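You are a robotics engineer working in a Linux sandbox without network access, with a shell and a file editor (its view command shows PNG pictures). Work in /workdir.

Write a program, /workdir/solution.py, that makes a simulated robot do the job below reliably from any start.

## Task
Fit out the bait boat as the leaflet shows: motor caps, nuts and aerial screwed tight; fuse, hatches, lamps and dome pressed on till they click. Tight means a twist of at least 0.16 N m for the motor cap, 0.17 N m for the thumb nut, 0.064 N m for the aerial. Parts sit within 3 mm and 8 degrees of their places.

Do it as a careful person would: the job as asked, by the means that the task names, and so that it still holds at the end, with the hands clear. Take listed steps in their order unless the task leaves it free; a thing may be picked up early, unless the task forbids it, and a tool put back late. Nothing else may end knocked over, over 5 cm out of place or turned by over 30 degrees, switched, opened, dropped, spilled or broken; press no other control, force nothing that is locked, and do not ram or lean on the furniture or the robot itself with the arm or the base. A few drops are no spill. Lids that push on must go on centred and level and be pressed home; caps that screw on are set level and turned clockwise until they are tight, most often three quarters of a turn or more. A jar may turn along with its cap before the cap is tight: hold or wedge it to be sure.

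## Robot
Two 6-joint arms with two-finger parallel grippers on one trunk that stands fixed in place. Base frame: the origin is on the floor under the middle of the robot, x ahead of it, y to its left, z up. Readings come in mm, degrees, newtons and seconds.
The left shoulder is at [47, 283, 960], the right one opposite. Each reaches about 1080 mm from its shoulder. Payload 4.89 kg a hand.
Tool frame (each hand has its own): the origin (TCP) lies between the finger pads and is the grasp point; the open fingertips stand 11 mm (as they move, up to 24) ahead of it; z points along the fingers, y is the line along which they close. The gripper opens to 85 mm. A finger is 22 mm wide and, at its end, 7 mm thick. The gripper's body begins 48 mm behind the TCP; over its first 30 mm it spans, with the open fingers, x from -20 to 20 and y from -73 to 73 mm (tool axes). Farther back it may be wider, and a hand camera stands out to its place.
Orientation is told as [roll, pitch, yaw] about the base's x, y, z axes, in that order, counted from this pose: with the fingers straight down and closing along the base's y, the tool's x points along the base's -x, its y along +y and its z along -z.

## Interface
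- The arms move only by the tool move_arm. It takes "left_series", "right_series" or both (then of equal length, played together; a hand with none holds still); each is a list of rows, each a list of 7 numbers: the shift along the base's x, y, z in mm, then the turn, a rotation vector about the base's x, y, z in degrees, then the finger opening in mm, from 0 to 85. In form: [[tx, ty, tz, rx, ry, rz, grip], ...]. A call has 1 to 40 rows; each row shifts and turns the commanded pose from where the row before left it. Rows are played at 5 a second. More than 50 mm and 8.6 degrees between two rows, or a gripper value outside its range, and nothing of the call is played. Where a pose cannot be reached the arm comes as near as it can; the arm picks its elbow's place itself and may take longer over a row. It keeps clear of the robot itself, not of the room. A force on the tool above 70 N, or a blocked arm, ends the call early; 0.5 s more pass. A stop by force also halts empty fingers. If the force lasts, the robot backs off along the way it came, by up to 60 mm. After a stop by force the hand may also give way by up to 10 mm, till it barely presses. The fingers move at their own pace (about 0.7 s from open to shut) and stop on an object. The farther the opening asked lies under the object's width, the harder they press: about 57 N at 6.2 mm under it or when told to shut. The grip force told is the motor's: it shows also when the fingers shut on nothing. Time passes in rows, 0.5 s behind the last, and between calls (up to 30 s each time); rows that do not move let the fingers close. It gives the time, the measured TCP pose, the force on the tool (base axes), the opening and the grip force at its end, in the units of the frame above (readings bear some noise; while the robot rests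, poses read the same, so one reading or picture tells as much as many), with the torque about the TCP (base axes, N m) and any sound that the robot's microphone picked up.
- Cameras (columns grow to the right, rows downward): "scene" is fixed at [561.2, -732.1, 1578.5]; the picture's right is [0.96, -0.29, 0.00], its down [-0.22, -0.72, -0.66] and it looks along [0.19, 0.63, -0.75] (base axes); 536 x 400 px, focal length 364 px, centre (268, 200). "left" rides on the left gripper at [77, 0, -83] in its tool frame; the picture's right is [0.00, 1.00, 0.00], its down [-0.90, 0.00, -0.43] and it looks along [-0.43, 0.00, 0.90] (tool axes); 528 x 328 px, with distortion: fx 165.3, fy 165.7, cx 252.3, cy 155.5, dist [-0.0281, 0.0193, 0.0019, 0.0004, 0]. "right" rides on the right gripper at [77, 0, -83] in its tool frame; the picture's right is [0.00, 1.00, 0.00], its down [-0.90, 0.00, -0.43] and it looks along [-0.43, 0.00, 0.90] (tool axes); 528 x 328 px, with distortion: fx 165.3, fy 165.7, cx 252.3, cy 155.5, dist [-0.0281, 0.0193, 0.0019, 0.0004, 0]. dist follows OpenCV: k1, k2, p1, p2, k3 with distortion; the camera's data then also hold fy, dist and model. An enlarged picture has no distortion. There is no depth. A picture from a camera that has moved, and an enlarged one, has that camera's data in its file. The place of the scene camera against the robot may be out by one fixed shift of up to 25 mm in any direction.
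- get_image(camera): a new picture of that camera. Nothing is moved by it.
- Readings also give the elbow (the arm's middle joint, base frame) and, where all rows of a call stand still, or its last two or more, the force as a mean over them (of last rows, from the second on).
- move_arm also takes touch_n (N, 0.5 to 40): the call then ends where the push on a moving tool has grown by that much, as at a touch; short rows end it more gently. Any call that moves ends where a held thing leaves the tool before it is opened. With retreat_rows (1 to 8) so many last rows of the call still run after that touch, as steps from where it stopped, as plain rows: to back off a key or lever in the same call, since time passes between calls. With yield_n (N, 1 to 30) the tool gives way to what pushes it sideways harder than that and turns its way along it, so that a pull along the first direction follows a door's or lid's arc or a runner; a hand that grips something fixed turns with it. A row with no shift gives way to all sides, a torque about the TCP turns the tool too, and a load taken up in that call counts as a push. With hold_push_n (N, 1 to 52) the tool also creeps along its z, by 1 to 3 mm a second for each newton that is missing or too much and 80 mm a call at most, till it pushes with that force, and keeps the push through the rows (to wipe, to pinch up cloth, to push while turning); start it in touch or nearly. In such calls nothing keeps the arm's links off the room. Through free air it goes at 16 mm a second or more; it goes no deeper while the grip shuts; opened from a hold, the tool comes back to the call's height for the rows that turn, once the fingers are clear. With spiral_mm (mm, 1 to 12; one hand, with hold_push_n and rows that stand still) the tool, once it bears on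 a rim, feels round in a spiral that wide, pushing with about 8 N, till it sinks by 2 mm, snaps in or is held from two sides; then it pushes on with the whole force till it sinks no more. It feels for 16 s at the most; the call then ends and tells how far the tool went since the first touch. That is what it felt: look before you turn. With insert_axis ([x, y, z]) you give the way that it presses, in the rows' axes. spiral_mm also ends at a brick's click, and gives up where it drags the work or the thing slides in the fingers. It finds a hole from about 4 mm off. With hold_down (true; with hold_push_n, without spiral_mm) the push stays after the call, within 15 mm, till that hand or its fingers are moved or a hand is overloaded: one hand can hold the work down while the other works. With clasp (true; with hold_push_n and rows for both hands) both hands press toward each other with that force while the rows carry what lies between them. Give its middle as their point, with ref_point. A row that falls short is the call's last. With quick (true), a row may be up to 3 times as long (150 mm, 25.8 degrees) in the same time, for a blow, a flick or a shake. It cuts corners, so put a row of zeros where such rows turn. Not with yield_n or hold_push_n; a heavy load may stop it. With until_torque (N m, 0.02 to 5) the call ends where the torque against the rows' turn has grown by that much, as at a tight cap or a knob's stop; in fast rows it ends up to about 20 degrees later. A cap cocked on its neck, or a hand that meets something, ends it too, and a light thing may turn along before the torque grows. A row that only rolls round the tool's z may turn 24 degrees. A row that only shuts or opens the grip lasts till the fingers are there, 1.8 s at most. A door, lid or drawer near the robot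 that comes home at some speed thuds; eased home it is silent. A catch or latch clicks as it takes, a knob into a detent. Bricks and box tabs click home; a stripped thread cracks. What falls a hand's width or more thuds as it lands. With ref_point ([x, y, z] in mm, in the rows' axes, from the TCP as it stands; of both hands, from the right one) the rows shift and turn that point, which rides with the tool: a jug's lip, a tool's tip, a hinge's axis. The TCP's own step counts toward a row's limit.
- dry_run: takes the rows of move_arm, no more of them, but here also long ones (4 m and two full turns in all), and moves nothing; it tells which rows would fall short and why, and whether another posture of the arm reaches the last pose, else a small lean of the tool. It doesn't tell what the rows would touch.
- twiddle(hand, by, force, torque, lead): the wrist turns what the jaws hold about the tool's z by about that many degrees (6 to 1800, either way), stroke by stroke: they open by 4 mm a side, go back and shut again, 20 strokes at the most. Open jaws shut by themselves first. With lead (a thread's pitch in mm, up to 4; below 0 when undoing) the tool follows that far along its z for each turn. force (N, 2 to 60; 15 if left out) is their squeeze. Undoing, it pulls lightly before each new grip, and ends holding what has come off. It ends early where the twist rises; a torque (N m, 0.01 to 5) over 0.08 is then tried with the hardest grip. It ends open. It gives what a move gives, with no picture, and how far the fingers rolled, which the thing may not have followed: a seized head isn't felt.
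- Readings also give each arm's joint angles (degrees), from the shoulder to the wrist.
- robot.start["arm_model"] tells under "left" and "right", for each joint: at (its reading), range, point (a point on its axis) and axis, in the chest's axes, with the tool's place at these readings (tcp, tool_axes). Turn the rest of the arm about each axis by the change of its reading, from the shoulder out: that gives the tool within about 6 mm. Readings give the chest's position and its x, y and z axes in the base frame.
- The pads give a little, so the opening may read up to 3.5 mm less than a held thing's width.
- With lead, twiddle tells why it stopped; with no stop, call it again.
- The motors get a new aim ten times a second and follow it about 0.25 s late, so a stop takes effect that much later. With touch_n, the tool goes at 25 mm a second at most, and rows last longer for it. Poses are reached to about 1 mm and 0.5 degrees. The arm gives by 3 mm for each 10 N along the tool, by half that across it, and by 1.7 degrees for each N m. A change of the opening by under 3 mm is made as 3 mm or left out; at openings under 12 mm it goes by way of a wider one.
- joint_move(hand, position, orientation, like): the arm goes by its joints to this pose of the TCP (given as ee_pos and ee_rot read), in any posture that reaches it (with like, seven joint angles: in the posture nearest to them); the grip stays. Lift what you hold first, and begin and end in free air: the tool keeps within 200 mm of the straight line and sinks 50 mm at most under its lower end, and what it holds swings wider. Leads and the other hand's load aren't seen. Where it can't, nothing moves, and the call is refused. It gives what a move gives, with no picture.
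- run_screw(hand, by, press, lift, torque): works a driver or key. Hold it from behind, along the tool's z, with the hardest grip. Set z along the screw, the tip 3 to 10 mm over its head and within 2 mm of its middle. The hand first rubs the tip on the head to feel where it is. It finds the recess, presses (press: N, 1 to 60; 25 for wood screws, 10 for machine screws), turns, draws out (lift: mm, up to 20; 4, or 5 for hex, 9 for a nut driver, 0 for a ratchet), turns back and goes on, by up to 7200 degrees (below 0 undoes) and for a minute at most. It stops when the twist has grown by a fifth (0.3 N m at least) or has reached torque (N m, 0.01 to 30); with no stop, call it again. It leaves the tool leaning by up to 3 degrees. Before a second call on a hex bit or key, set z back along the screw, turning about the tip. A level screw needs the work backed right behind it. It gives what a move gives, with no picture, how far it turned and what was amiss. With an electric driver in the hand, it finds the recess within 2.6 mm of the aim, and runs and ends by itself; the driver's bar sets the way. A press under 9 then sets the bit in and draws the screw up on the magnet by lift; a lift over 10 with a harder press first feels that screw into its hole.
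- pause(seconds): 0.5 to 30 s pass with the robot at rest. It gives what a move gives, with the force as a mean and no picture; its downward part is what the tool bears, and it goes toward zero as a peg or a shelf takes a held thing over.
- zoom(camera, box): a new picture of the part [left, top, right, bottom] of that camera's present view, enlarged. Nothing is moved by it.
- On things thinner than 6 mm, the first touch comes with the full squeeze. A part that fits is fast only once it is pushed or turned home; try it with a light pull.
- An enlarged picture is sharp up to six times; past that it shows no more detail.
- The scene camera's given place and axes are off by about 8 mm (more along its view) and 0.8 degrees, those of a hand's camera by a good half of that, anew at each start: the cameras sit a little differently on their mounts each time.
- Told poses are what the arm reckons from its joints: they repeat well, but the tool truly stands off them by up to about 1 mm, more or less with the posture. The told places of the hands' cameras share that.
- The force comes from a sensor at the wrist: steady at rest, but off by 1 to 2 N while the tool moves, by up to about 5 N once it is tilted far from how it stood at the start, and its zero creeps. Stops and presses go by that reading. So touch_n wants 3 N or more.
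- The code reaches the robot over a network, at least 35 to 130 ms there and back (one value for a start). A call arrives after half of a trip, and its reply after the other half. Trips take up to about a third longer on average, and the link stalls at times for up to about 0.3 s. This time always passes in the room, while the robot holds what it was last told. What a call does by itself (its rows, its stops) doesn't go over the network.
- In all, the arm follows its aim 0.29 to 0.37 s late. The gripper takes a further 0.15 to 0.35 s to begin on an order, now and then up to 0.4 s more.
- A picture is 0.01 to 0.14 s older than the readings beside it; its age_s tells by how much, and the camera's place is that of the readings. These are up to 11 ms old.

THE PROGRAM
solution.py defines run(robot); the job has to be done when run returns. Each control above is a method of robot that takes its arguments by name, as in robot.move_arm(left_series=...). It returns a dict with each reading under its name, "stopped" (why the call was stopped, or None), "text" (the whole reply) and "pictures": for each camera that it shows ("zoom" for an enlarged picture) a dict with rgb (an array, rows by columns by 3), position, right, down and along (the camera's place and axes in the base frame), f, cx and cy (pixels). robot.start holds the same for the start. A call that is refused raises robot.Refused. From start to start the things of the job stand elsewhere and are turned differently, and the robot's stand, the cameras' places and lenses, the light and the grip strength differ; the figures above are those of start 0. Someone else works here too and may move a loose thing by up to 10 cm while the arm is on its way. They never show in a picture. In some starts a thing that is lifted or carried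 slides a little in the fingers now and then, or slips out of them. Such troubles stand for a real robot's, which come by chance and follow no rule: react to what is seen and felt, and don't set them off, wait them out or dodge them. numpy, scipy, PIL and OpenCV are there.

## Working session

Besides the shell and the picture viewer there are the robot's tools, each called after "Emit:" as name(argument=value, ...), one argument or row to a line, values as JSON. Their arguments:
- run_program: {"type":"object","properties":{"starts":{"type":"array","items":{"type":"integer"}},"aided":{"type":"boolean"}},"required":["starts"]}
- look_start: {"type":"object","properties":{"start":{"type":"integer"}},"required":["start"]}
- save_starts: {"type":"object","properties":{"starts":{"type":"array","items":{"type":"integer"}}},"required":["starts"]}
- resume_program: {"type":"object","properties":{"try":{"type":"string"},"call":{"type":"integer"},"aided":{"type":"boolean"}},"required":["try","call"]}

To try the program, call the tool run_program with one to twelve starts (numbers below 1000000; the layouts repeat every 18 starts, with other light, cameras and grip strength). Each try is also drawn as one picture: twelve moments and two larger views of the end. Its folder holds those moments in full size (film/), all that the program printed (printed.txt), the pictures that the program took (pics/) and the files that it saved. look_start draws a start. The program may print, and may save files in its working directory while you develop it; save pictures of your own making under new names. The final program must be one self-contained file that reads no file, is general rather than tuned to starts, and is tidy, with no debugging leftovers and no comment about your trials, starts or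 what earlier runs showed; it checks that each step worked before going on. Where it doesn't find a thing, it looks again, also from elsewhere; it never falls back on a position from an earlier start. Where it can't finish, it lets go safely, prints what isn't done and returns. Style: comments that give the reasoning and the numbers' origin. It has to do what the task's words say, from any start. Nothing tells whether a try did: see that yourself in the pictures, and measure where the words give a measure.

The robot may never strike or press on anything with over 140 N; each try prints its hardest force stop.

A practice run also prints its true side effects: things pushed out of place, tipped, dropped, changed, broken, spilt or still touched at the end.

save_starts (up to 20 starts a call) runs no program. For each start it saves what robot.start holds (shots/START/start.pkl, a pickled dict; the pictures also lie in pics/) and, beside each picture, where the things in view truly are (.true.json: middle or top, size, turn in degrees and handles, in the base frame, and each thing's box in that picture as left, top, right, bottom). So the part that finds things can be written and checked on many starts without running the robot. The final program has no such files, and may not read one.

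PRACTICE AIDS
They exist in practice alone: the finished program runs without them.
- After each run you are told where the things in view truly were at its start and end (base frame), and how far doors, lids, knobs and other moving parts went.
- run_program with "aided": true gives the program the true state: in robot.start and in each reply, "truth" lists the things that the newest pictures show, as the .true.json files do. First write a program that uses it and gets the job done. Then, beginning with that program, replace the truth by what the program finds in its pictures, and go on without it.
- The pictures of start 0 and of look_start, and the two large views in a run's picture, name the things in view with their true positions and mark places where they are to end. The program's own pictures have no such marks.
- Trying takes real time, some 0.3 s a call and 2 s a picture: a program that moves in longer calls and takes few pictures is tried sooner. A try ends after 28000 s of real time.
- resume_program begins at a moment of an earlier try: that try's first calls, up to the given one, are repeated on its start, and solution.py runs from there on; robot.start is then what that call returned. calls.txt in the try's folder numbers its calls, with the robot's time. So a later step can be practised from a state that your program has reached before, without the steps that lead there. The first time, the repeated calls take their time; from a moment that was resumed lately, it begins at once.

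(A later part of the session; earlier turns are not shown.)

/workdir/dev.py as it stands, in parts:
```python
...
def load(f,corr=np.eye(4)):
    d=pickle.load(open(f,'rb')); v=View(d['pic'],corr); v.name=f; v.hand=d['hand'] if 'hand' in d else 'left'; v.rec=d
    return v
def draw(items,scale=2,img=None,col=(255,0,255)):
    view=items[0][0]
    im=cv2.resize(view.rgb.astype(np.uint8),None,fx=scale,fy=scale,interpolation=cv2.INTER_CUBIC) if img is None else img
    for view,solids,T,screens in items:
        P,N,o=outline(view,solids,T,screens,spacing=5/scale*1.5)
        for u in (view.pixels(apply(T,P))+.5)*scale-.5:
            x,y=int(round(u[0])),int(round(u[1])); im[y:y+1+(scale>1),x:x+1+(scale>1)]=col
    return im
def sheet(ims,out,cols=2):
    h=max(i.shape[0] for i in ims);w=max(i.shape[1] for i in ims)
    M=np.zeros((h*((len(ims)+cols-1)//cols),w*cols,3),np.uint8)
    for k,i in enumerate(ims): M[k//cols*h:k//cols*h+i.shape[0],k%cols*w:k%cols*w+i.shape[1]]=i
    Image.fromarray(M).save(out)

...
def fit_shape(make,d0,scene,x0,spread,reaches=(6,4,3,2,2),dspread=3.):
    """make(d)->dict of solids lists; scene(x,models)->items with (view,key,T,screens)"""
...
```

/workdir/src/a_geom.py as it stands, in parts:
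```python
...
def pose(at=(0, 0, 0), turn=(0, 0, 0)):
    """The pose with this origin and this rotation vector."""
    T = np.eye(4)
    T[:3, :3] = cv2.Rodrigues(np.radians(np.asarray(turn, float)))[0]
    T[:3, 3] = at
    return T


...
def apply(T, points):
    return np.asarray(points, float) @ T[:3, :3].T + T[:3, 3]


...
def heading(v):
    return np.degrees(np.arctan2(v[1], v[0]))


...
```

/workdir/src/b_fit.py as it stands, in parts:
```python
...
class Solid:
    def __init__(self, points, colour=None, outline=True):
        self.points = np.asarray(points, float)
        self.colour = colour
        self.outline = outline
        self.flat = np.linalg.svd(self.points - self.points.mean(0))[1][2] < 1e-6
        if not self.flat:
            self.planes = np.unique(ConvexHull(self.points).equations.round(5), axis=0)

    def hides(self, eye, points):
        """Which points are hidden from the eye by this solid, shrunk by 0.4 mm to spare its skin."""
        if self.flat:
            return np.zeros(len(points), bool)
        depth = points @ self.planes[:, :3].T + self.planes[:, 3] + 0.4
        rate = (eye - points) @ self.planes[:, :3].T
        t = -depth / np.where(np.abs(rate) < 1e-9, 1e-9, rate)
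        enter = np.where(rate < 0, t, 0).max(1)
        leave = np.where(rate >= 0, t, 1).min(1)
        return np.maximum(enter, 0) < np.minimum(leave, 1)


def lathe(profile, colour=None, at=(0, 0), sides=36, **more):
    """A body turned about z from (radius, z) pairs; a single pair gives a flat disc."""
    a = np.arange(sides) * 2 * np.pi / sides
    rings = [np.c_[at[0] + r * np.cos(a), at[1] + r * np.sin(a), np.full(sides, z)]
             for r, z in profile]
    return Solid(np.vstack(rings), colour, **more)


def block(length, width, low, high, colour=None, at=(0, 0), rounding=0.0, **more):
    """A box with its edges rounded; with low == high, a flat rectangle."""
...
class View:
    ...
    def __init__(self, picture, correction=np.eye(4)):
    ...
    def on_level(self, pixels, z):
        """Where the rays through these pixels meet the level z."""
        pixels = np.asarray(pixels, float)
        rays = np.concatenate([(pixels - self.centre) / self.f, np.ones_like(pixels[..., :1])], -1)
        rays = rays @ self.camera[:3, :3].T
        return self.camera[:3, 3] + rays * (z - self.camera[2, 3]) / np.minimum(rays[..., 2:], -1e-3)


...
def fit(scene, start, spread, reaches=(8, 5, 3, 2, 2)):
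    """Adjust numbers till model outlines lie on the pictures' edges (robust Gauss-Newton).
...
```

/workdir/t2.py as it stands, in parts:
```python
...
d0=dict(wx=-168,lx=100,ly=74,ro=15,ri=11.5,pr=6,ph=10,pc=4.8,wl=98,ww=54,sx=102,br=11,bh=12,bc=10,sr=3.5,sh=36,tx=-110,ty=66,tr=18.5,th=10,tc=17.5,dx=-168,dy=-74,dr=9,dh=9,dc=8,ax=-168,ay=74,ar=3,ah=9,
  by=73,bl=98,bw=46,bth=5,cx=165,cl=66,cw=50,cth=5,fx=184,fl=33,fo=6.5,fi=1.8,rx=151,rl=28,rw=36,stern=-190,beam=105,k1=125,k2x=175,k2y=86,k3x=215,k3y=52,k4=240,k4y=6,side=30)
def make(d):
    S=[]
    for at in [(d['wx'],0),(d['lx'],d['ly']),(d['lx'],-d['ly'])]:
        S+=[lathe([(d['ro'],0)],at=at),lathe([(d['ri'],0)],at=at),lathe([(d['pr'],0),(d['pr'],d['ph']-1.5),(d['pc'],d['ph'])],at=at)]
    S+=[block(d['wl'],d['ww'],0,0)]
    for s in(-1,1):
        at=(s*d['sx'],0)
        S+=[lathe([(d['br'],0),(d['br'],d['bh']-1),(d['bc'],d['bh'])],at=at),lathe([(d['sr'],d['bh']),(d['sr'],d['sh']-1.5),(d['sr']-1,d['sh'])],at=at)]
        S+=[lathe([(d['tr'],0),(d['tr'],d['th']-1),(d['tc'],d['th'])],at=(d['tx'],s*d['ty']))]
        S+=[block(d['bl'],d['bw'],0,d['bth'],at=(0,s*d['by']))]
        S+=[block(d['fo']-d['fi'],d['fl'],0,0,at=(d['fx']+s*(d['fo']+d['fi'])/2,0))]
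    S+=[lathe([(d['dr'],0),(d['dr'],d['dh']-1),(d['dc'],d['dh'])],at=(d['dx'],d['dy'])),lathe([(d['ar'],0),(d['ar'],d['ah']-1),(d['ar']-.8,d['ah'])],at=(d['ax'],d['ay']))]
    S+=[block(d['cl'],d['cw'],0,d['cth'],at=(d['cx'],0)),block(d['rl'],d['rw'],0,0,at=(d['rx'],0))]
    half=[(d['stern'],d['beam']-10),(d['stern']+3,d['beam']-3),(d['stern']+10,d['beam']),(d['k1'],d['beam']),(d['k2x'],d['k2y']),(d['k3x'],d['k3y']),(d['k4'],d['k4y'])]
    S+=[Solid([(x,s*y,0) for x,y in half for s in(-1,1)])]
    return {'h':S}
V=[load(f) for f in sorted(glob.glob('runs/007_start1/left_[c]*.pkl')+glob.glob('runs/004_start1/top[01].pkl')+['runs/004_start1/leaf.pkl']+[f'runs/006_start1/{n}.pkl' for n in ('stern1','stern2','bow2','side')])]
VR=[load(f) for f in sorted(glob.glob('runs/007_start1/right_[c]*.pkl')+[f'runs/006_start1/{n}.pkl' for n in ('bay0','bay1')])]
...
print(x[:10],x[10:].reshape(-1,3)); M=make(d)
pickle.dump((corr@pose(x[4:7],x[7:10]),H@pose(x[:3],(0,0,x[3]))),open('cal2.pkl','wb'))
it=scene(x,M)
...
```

View /workdir/v/a.png

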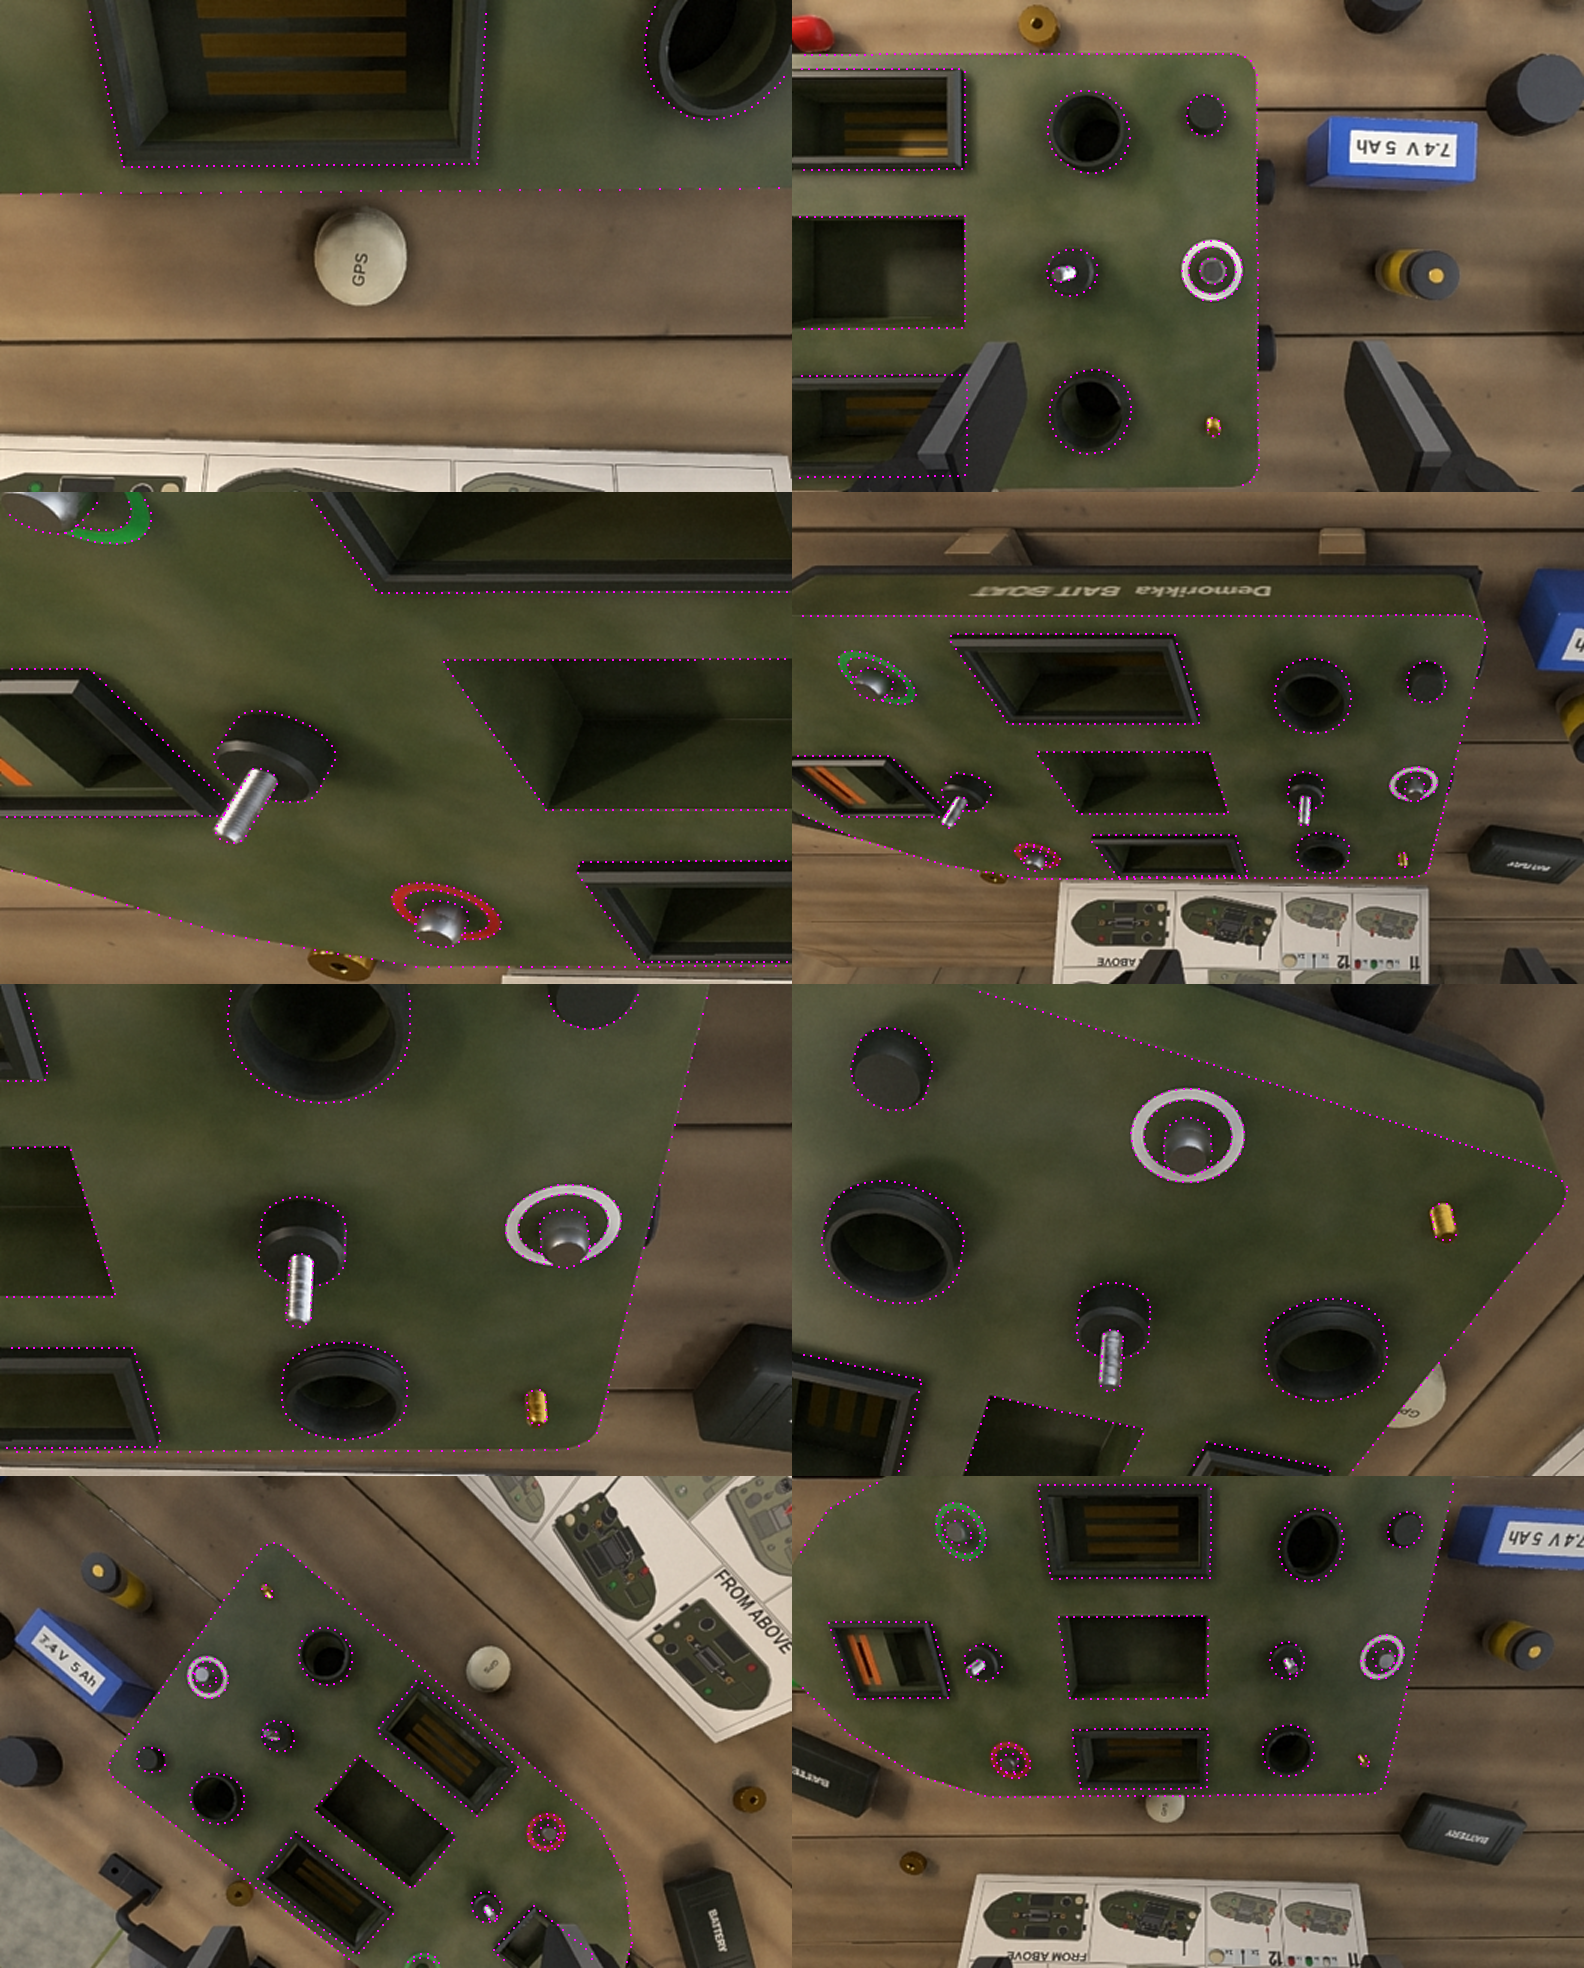

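```bash
cd /workdir; python3 - <<'E'
s=open('src/b_fit.py').read()
s=s.replace("def __init__(self, points, colour=None, outline=True):","def __init__(self, points, colour=None, outline=True, hollow=False):")
s=s.replace("        self.flat = np","        self.hollow = hollow\n        self.flat = np")
s=s.replace("        if self.flat:\n            return np.zeros","        if self.flat or self.hollow:\n            return np.zeros")
open('src/b_fit.py','w').write(s)
E
cat > t3.py <<'E'
exec(open('dev.py').read())
corr,H=pickle.load(open('cal2.pkl','rb'))
exec(open('t2.py').read().split("d0=dict")[1].split("V=[load")[0].join(["d0=dict",""]).replace("at=(d['cx'],0))","at=(d['cx'],0),hollow=True)"))
d0.update(ro=14.6,ri=11.3,br=10.65,sr=2.9,sh=31.2,th=9.1,dx=-165,dh=7.8,bl=99,bw=47,bth=3.7,cl=65,cw=49,cth=3.7)
VR=[load(f) for f in sorted(glob.glob('runs/007_start1/right_[cs]*.pkl')+[f'runs/006_start1/{n}.pkl' for n in ('bay0','bay1')])]
M=make(d0)['h']
best=None
for z in range(-16,17,4):
    sc=lambda x:[(v,M,inv(v.told@pose(x[:3],x[3:6]))@H,()) for v in VR[2:4]]
    x,sg,sh=fit(sc,[0,0,z,0,0,0],[5,5,8,1,1,1],(14,10,6,4,2))
    if best is None or sh>best[0]: best=(sh,x)
print(best); CR=pose(best[1][:3],best[1][3:])
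def scene(x,M): return [(v,'h',inv(pose(x[6+3*i:9+3*i])@v.told@CR@pose(x[:3],x[3:6]))@H,()) for i,v in enumerate(VR)]
sp=[2]*3+[.3]*3+[.3]*3*len(VR)
keys=['fx','fl','fo','fi','rx','rl','rw','cx','cl','cw','cth','k2x','k2y','k3x','k3y','k4','k4y','sh']
d,x=fit_shape(lambda d:make({**d0,**d}),{k:d0[k] for k in keys},scene,np.zeros(len(sp)),sp,reaches=(8,6,4,3,2,2))
print(x[:6],x[6:].reshape(-1,3)); CR=CR@pose(x[:3],x[3:6])
pickle.dump((corr,CR,H),open('cal3.pkl','wb'))
it=scene(x,M);M=make({**d0,**d})
ims=[draw([(it[i][0],M['h'],it[i][2],())],1) for i in (0,1)]
print(H)
C={'left':corr,'right':CR}
def part(names,mk,d0,at,yaw,lying=None,reaches=(12,8,5,3,2,2),fixz=True):
    V=[load(f'runs/{n}.pkl' if '/' in n else f'runs/006_start1/{n}.pkl') for n in names]
    def scene(x,M):
        T=pose(np.array(at)+x[:3],(0,0,yaw+x[3]))
        if lying is not None: T=T@ry(lying+x[4])
        return [(v,'p',inv(v.told@C[v.hand])@T,()) for v in V]
    print(names[0]); d,x=fit_shape(lambda d:{'p':mk(d)},d0,scene,np.zeros(5),[5,5,.01 if fixz else 3,10,3],reaches=reaches); print('   at',np.array(at)+x[:3],yaw+x[3],x[4])
    for it in scene(x,None): ims.append(draw([(it[0],mk(d),it[2],())],1))
part(['bat0','bat1'],lambda d:[block(d['l'],d['w'],0,d['h'],rounding=d['r']),block(d['ll'],d['lw'],d['h'],d['h'])],dict(l=85,w=34,h=52,r=1.5,ll=60,lw=19),(746,425,740),-7)
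part(['motor0','motor1'],lambda d:[lathe([(d['r'],0),(d['r'],d['c'])]),lathe([(d['r'],d['a']),(d['r'],d['b'])]),lathe([(d['r'],d['c']),(d['r'],d['h']-1),(d['r']-1,d['h'])]),lathe([(d['p'],d['h']),(d['p'],d['t'])])],dict(r=14,a=10,b=36,c=45,h=53,p=4,t=55),(531,382,740),0)
part(['cap0','cap1'],lambda d:[lathe([(d['r'],0),(d['r'],d['h']-1),(d['r']-1,d['h'])])],dict(r=22.5,h=29),(539,260,740),0)
part(['nut0'],lambda d:[lathe([(d['r'],0),(d['r'],11)]),lathe([(d['i'],11)])],dict(r=12.3,i=3.6),(559,35,740),0)
part(['rx0','rx1'],lambda d:[block(d['l'],d['w'],0,d['h'],rounding=d['r'])],dict(l=26,w=34,h=32,r=1),(729,-510,740),142)
part(['hopper0','hopper1'],lambda d:[block(d['l'],d['w'],0,d['h'],rounding=d['r'],hollow=True),block(d['il'],d['iw'],d['h'],d['h'])],dict(l=96,w=52,h=56,r=2,il=90,iw=46),(531,-231,740),90)
part(['bow0','bow1'],lambda d:[block(d['l'],d['w'],-0,d['h'],rounding=d['r'])],dict(l=72,w=56,h=26,r=3),(719,-410,740),-90)
part(['hatch1'],lambda d:[block(d['l'],d['w'],-0,25,rounding=d['r'])],dict(l=106,w=54,r=3),(904,288,740),-103)
sheet(ims,'v/a.png',4); ims=[]
def lamp(d): return [lathe([(d['r'],-14.5),(d['r'],d['a'])]),lathe([(d['r2'],d['a']),(d['r2'],d['b']),(d['r3'],d['c']),(d['r4'],14.5)])]
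ld=dict(r=11,a=-3,r2=10.3,b=7,r3=8,c=12.5,r4=4)
part(['red0','red1'],lamp,ld,(565,-114,751),99,93,fixz=False)
part(['white0','white1'],lamp,ld,(636,-437,751),-20,93,fixz=False,reaches=(30,20,12,8,5,3,2))
part(['fuse0','fuse1','fuse2'],lambda d:[block(d['t'],d['w'],d['a'],16,rounding=.7)]+[block(d['bt'],d['bw'],d['e'],d['a'],at=(0,s*d['by'])) for s in(-1,1)],dict(t=9,w=29,a=-4,bt=1.6,bw=8,by=7,e=-15),(497,-342,744.5),172,90)
def handle(d):
    S=[]
    for s in(-1,1):
        S+=[block(d['f1']-d['f0'],d['fw'],0,d['ft'],at=(s*(d['f0']+d['f1'])/2,0)),lathe([(d['hr'],d['ft'])],at=(s*102,0)),lathe([(d['lr'],d['ft']),(d['lr'],55)],at=(s*d['lx'],0))]
    g=lathe([(d['gr'],-d['gl']),(d['gr'],d['gl'])]); S.append(Solid(apply(pose((0,0,d['gz']),(0,90,0)),g.points)))
    return S
part(['handle0','handle1','nut1'],handle,dict(f0=58,f1=114,fw=24,ft=6,hr=4,lr=4.5,lx=66,gr=9,gl=40,gz=66),(503,40,740),-89)
part(['004_start1/leaf','007_start1/left_c1','007_start1/left_c3'],lambda d:[lathe([(d['r'],0),(d['r'],d['a']),(d['r2'],d['b']),(d['r3'],d['h'])])],dict(r=17,a=12,r2=14,b=18,r3=8,h=21),(868,-10,740),0,reaches=(20,12,8,5,3,2))
for n in ['aer1','aer2','aer3']:
    v=load(f'runs/006_start1/{n}.pkl',CR); ims.append(v.rgb.astype(np.uint8))
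sheet(ims,'v/b.png',4)
E
time python3 t3.py
```

```text
(0.9606878161430359, array([  2.78,   6.74, -11.42,   0.39,  -0.08,  -0.21]))
share 0.9519272 med 0.20369056398505597
fx=184.03(0.12), fl=32.17(0.24), fo=6.07(0.06), fi=1.69(0.06), rx=152.13(0.10), rl=27.47(0.11), rw=35.58(0.12), cx=165.00(0.11), cl=64.86(0.15), cw=48.77(0.14), cth=3.94(0.29), k2x=175.14(1.37), k2y=85.61(0.86), k3x=214.83(0.95), k3y=51.90(1.02), k4=240.90(0.71), k4y=7.46(1.43), sh=32.09(0.55)
[-0.85 -1.59 -0.15 -0.19  0.13 -0.07] [[-0.19  0.17 -0.15]
 [-0.29 -0.12 -0.08]
 [-0.69  0.19  0.08]
 [-0.21 -0.12 -0.08]
 [-0.07 -0.24 -0.1 ]
 [-0.23 -0.07 -0.02]]
[[  0.     1.     0.   714.42]
 [ -1.     0.     0.   -25.68]
 [  0.     0.     1.   832.67]
 [  0.     0.     0.     1.  ]]
bat0
share 0.94470835 med 0.23807690313287508
l=85.18(0.32), w=34.13(0.11), h=52.93(0.18), r=2.82(0.40), ll=60.09(0.18), lw=18.12(0.10)
   at [745.57 424.55 740.  ] -7.101812472831622 0.0
motor0
share 0.8800316 med 0.40343894947970094
r=14.04(0.06), a=14.33(0.36), b=35.63(2.64), c=49.56(0.28), h=55.55(0.24), p=3.96(0.14), t=55.88(0.51)
   at [530.03 381.67 740.  ] -2.999883322206811 0.0
cap0
share 0.90251994 med 0.5386246339875296
r=22.65(0.07), h=28.17(0.28)
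   at [538.02 259.35 740.  ] 2.448606241367016 0.0
nut0
share 0.95 med 0.49966987602281565
r=12.15(0.11), i=3.35(0.21)
   at [557.92  34.41 740.  ] 1.5783165914666841 0.0
rx0
share 0.85484827 med 0.1752408464167574
l=25.83(0.22), w=33.83(0.22), h=32.66(0.32), r=0.71(0.45)
   at [ 728.15 -509.74  740.  ] 141.6513634607311 0.0
hopper0
share 0.78201175 med 0.28952156323376743
l=95.35(0.21), w=49.66(0.24), h=58.75(0.10), r=1.58(0.38), il=92.04(0.16), iw=48.29(0.10)
   at [ 529.5  -231.31  740.  ] 90.57782818578961 0.0
bow0
share 0.90583366 med 0.16282394983244508
l=71.20(0.14), w=56.22(0.18), h=27.78(0.21), r=3.69(0.31)
   at [ 718.54 -409.02  740.  ] -89.65073854119294 0.0
hatch1
share 0.9653632 med 0.06621209225314566
l=106.83(0.33), w=55.36(0.53), r=3.85(0.67)
   at [904.14 287.41 740.  ] -103.13589664314232 0.0
red0
share 0.9882421 med 0.23007129663166095
r=10.73(0.13), a=-3.68(0.22), r2=10.41(0.13), b=7.36(0.77), r3=7.87(0.49), c=12.36(0.46), r4=2.21(0.88)
   at [ 565.44 -113.5   751.59] 98.53682601883266 -0.19117241560787956
white0
share 0.99834406 med 0.24201592483250817
r=10.74(0.12), a=-3.67(0.22), r2=10.58(0.12), b=7.35(0.68), r3=8.03(0.55), c=12.09(0.57), r4=2.00(1.10)
   at [ 636.38 -438.63  751.57] -21.340318678361765 -1.4895884519554559
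fuse0
share 0.7986143 med 0.3744659506982546
t=9.04(0.44), w=28.89(0.19), a=-3.49(0.24), bt=2.02(0.67), bw=8.07(0.21), by=6.83(0.09), e=-15.10(0.24)
   at [ 497.5  -342.16  744.5 ] 172.04590822720024 -0.20446075922118923
handle0
share 0.7804065 med 0.3297743836183986
f0=58.31(0.10), f1=113.73(0.22), fw=22.95(0.26), ft=8.69(0.27), hr=3.64(0.23), lr=4.70(0.14), lx=64.77(0.17), gr=8.93(0.04), gl=39.68(0.11), gz=66.63(0.12)
   at [501.84  39.63 740.  ] -88.6195849721105 0.0
004_start1/leaf
share 0.9558634 med 0.2572519118274306
r=18.86(0.33), a=12.62(1.94), r2=14.00(3.00), b=18.00(3.00), r3=8.00(3.00), h=21.00(3.00)
   at [873.58 -13.6  740.  ] 1.2922470030941042 0.0
real	0m8.117s
user	0m10.427s
sys	0m0.459s
```

View /workdir/v/a.png

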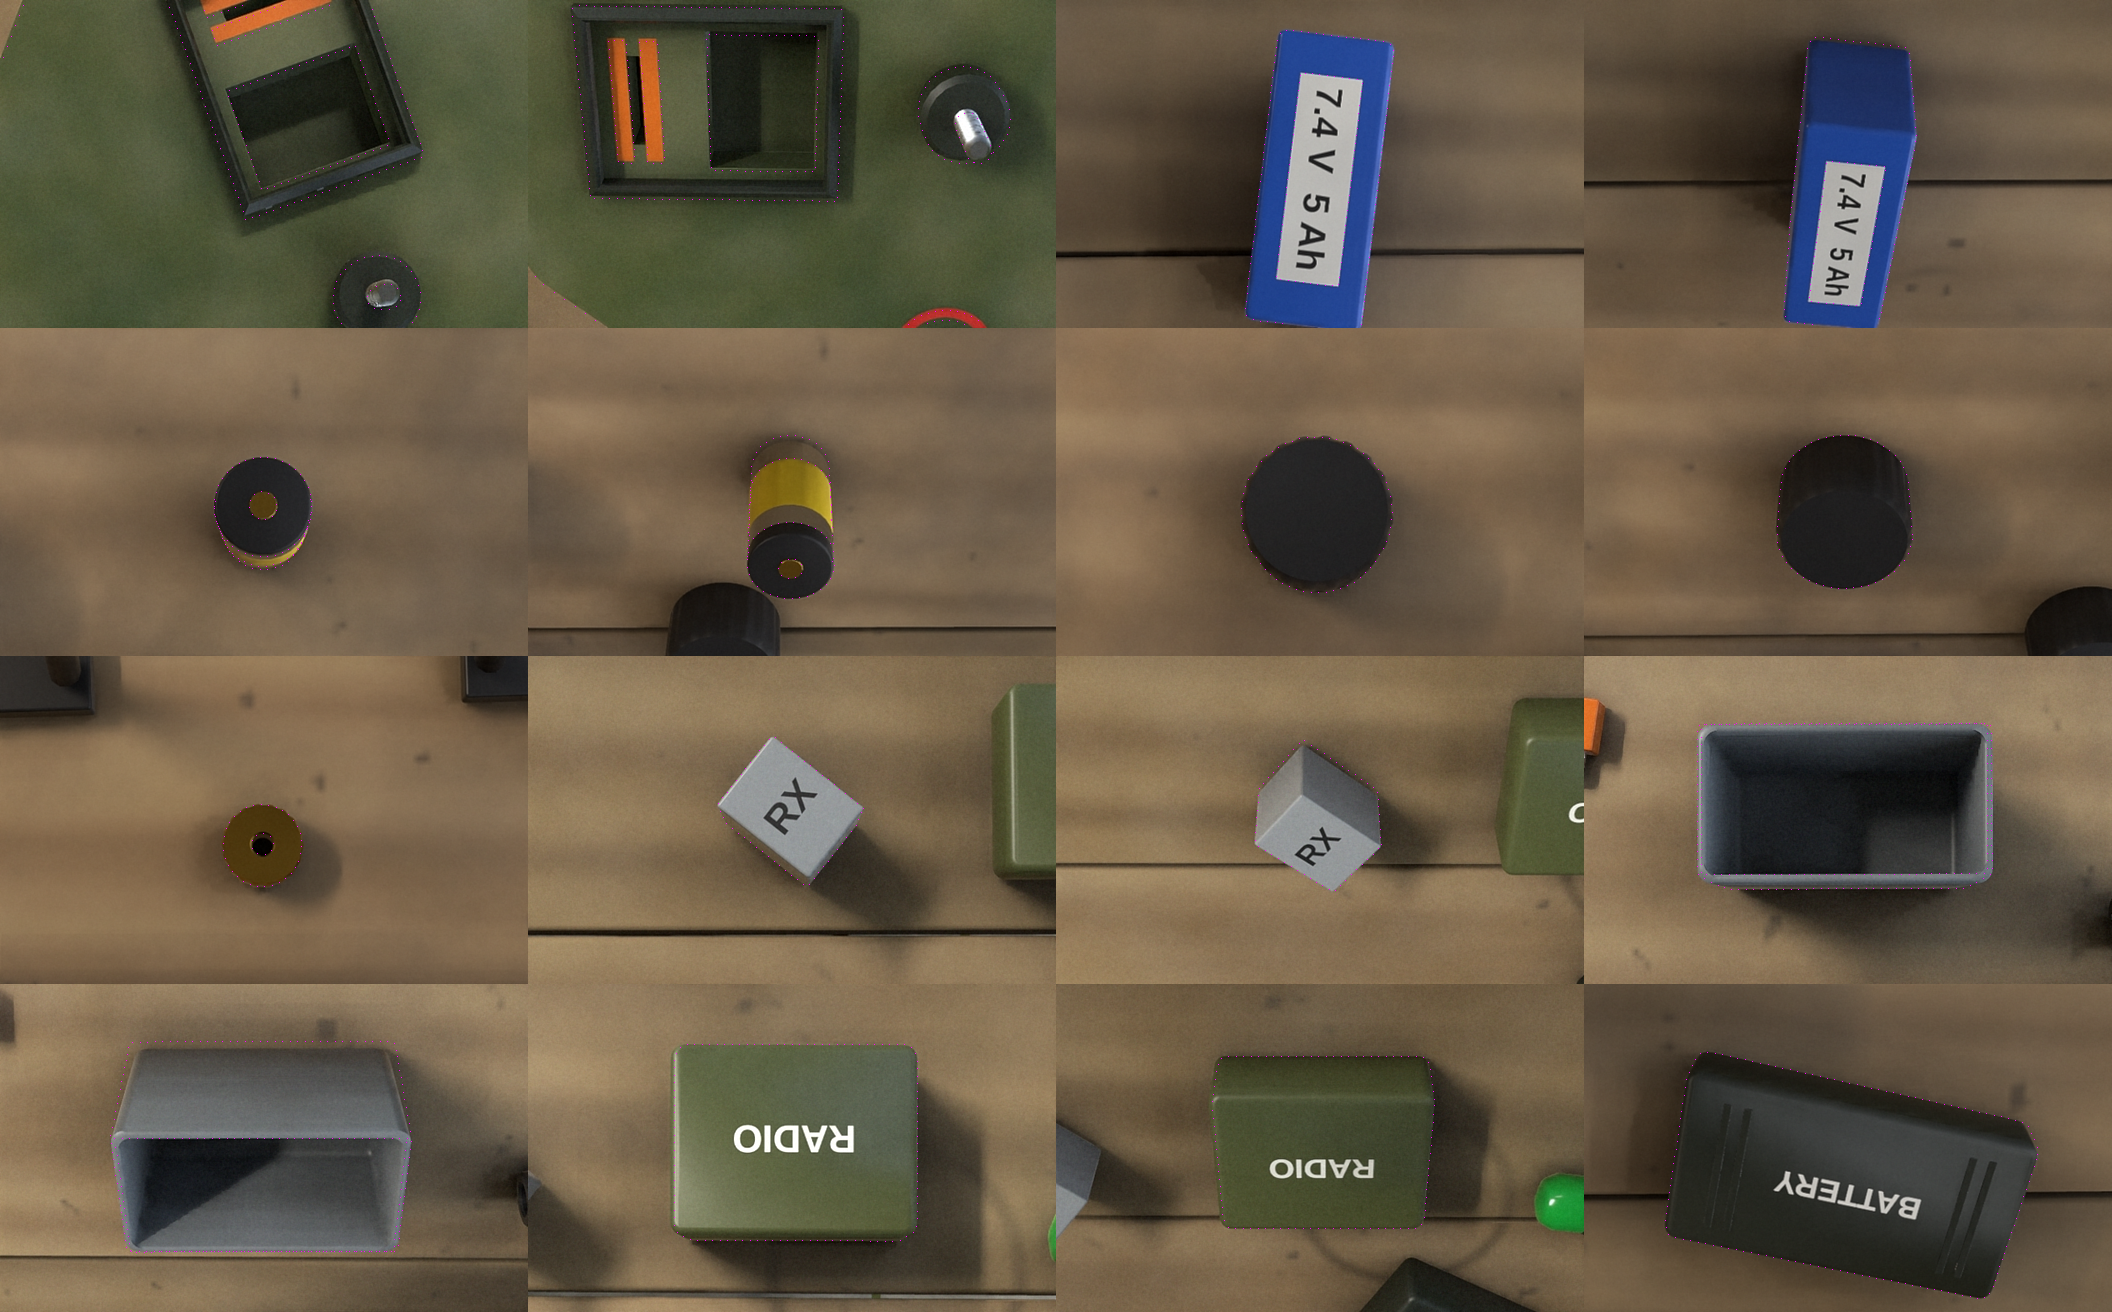

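View /workdir/v/b.png

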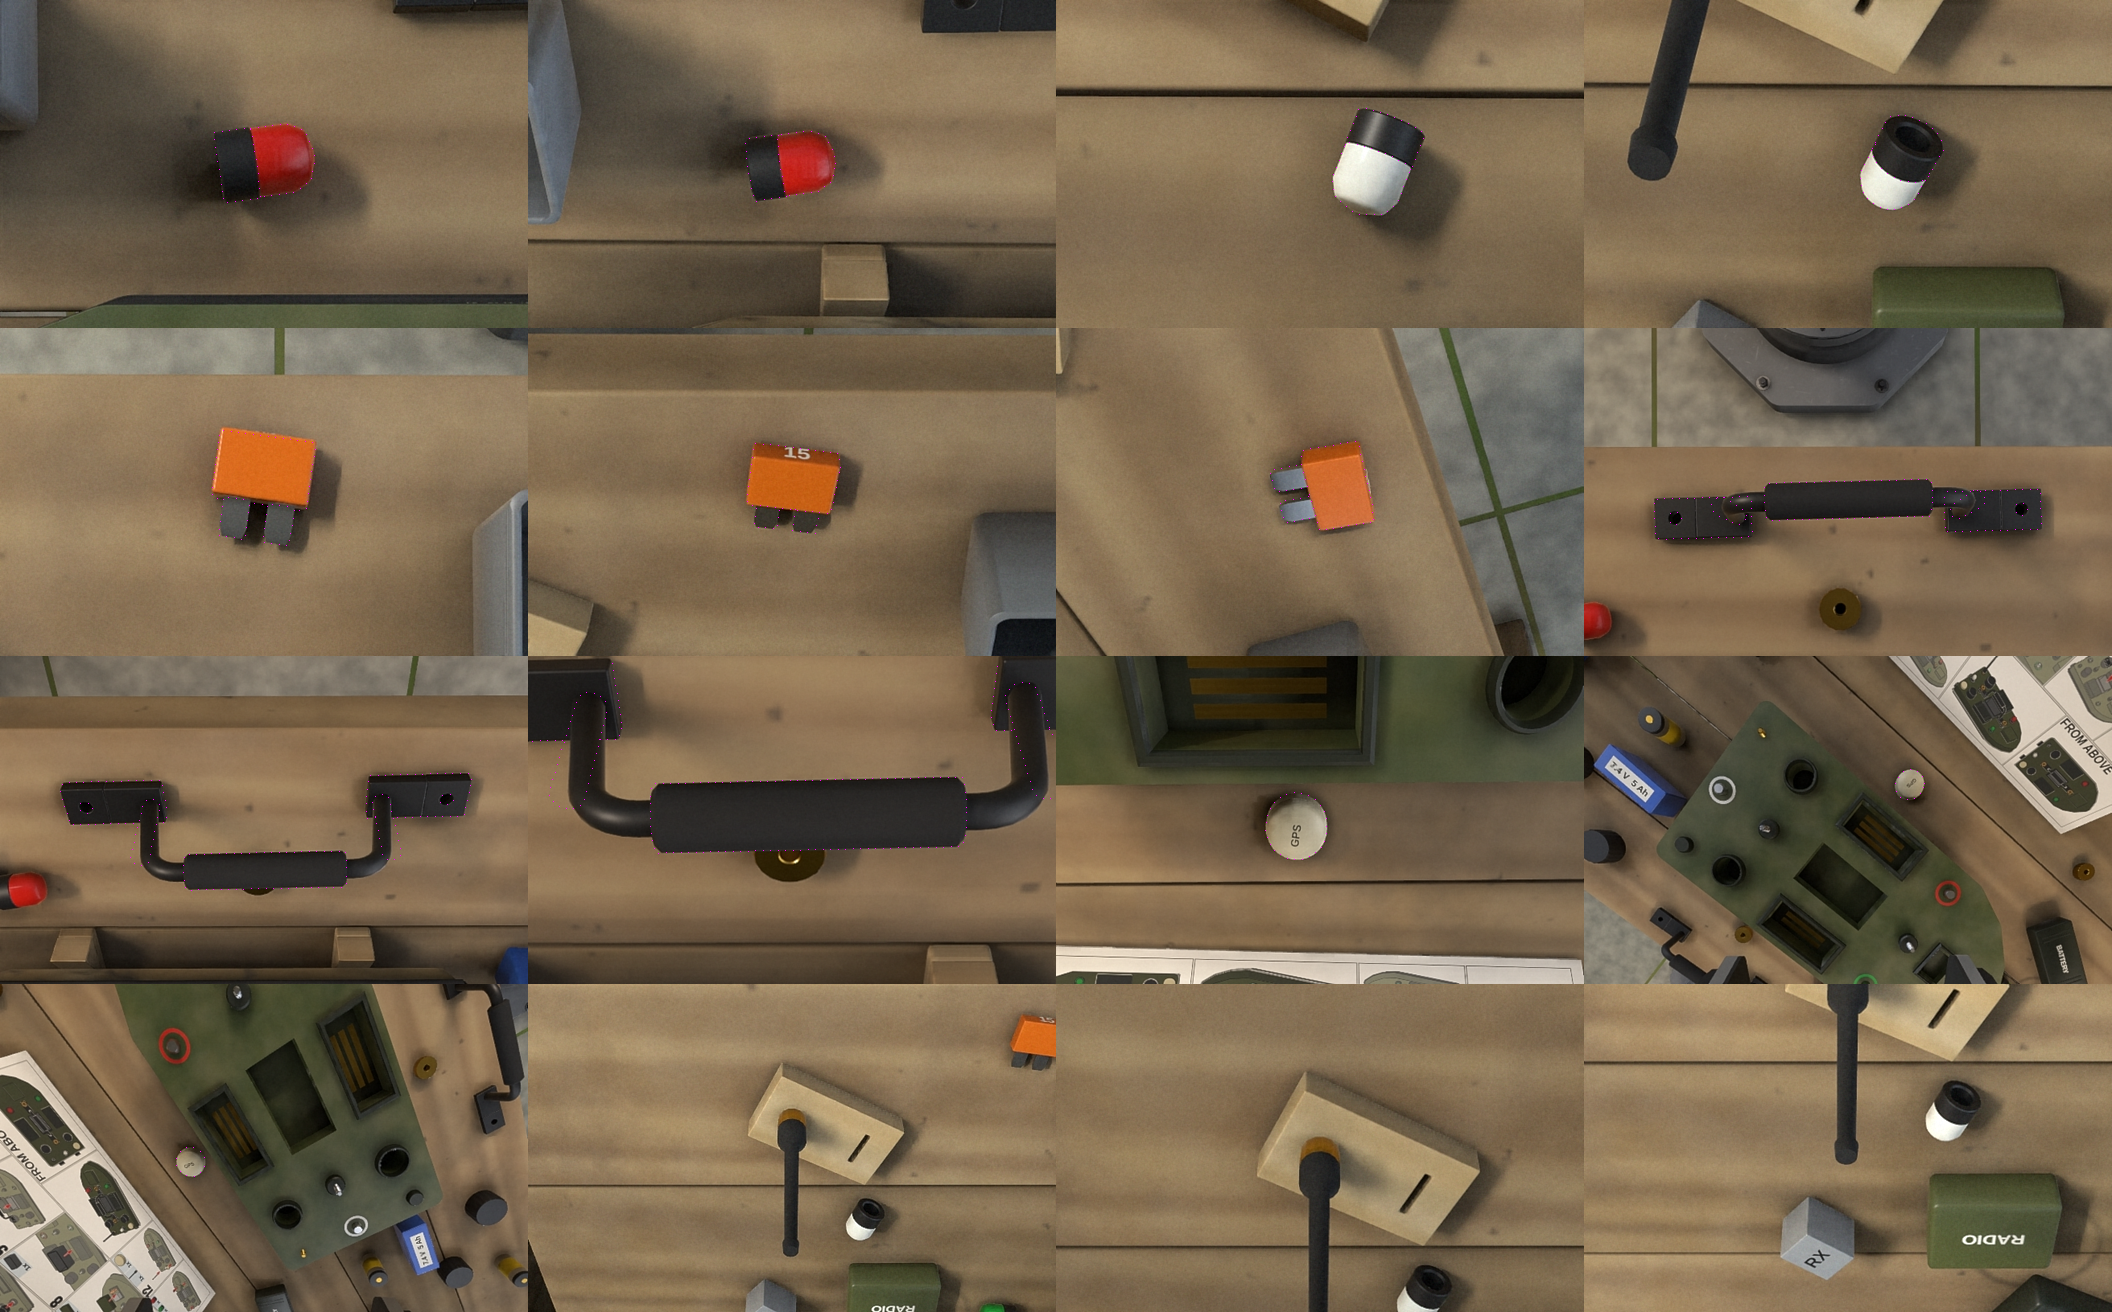

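```bash
cd /workdir; cat > t4.py <<'E'
exec(open('dev.py').read())
CL,CR,H=pickle.load(open('cal3.pkl','rb')); C={'left':CL,'right':CR}
v=load('runs/006_start1/aer2.pkl',CR)
for z in (752,756,760): 
    P=v.on_level([(201,189),(369,261),(423,187),(251,108)],z); print(z,P[:,:2].ravel(),np.linalg.norm(P[0]-P[1]),np.linalg.norm(P[1]-P[2]))
print(v.on_level([(250,87)],740))
ims=[]
V=[load(f'runs/{n}.pkl',CR) for n in ['006_start1/aer1','006_start1/aer2','006_start1/aer3','006_start1/white0','006_start1/white1','007_start1/right_s0']]
P=v.on_level([(201,189),(369,261),(423,187)],756); c=(P[0]+P[2])/2; yaw=heading(P[1]-P[0]); print(c,yaw)
def mk(d):
    at=(d['ax'],0); h=d['h']
    return {'p':[block(d['l'],d['w'],0,h,rounding=.5),block(d['sw'],d['sl'],h,h,at=(d['sx'],0)),
      lathe([(d['r0'],h),(d['r0'],h+d['z0'])],at=at),lathe([(d['r1'],h+d['z0']),(d['r1'],h+d['z1']),(d['r2'],h+d['z1']+3)],at=at),lathe([(d['r2'],h+d['z1']),(d['r2'],h+d['z2'])],at=at),lathe([(d['r3'],h+d['z2']),(d['r3'],h+d['z3']-1),(d['r3']-.7,h+d['z3'])],at=at)]}
def scene(x,M): return [(v,'p',inv(v.camera)@pose((c[0]+x[0],c[1]+x[1],740.4),(0,0,yaw+x[2])),()) for v in V]
d0=dict(l=80,w=44,h=16,sw=3,sl=24,sx=20,ax=-20,r0=7,z0=10,r1=7.5,z1=30,r2=3.7,z2=122,r3=4.3,z3=130)
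d,x=fit_shape(mk,d0,scene,np.zeros(3),[4,4,4],reaches=(20,14,10,8,5,3,2,2),dspread=6); print(c[:2]+x[:2],yaw+x[2])
for it in scene(x,None): ims.append(draw([(it[0],mk(d)['p'],it[2],())],1.01+.5))
# fingers
CAM=pose((77,0,-84))@ry(-25.45)@rz(90)
def fing(d):
    S=[]
    for s in(-1,1):
        pts=[(sx*(d['w']-d['r']+d['r']*np.cos(a)),s*y,d['tip']-d['r']+d['r']*np.sin(a)) for sx in(-1,1) for a in np.linspace(0,np.pi/2,5) for y in (d['yi'],d['yo'])]
        pts+=[(sx*d['w'],s*y,-26) for sx in(-1,1) for y in (d['yi'],d['yo'])]
        S.append(Solid(pts))
    return {'f':S}
VF=[load(f'runs/007_start1/{h}_f{k}.pkl') for h in C for k in (0,1,2)]
def scene(x,M): return [(v,'f',inv(CAM@C[v.hand])@pose(x[:3] if v.hand=='left' else x[3:]),()) for v in VF]
d,x=fit_shape(fing,dict(w=11,r=3,tip=11,yi=42.6,yo=50),scene,np.zeros(6),[1]*6,reaches=(20,14,10,8,5,3,2,2)); print(x)
for it in scene(x,None)[1:3]: ims.append(draw([(it[0],fing(d)['f'],it[2],())],1.51))
sheet(ims[:3]+ims[5:],'v/a.png',2)
E
time python3 t4.py
```

```text
752 [ 557.1  -520.43  600.03 -439.33  555.94 -417.35  514.74 -496.53] 91.76230938215595 49.264409744321476
756 [ 554.29 -520.07  596.77 -439.83  553.15 -418.09  512.37 -496.42] 90.79365474458365 48.74436835382672
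760 [ 551.48 -519.72  593.51 -440.33  550.35 -418.82  510.01 -496.32] 89.82500010701133 48.224326963332096
[[ 511.41 -497.11  740.  ]]
[ 553.72 -469.08  756.  ] 62.10156192594069
share 0.7157553 med 0.3103943932683037
l=90.04(0.22), w=41.06(0.27), h=17.29(0.39), sw=0.01(0.30), sl=24.00(6.00), sx=23.03(0.20), ax=-18.10(0.15), r0=5.01(0.33), z0=9.47(2.31), r1=4.92(0.35), z1=17.88(1.04), r2=0.00(0.09), z2=117.96(1.14), r3=2.39(0.52), z3=129.70(2.94)
[ 557.33 -471.18] 62.529905491357916
share 0.90576845 med 0.18314550680154612
w=11.13(0.11), r=4.83(0.33), tip=11.88(0.32), yi=43.32(0.29), yo=50.09(0.33)
[-0.26 -0.26 -0.91 -0.59  0.55 -0.22]
real	0m2.630s
user	0m3.424s
sys	0m0.084s
```

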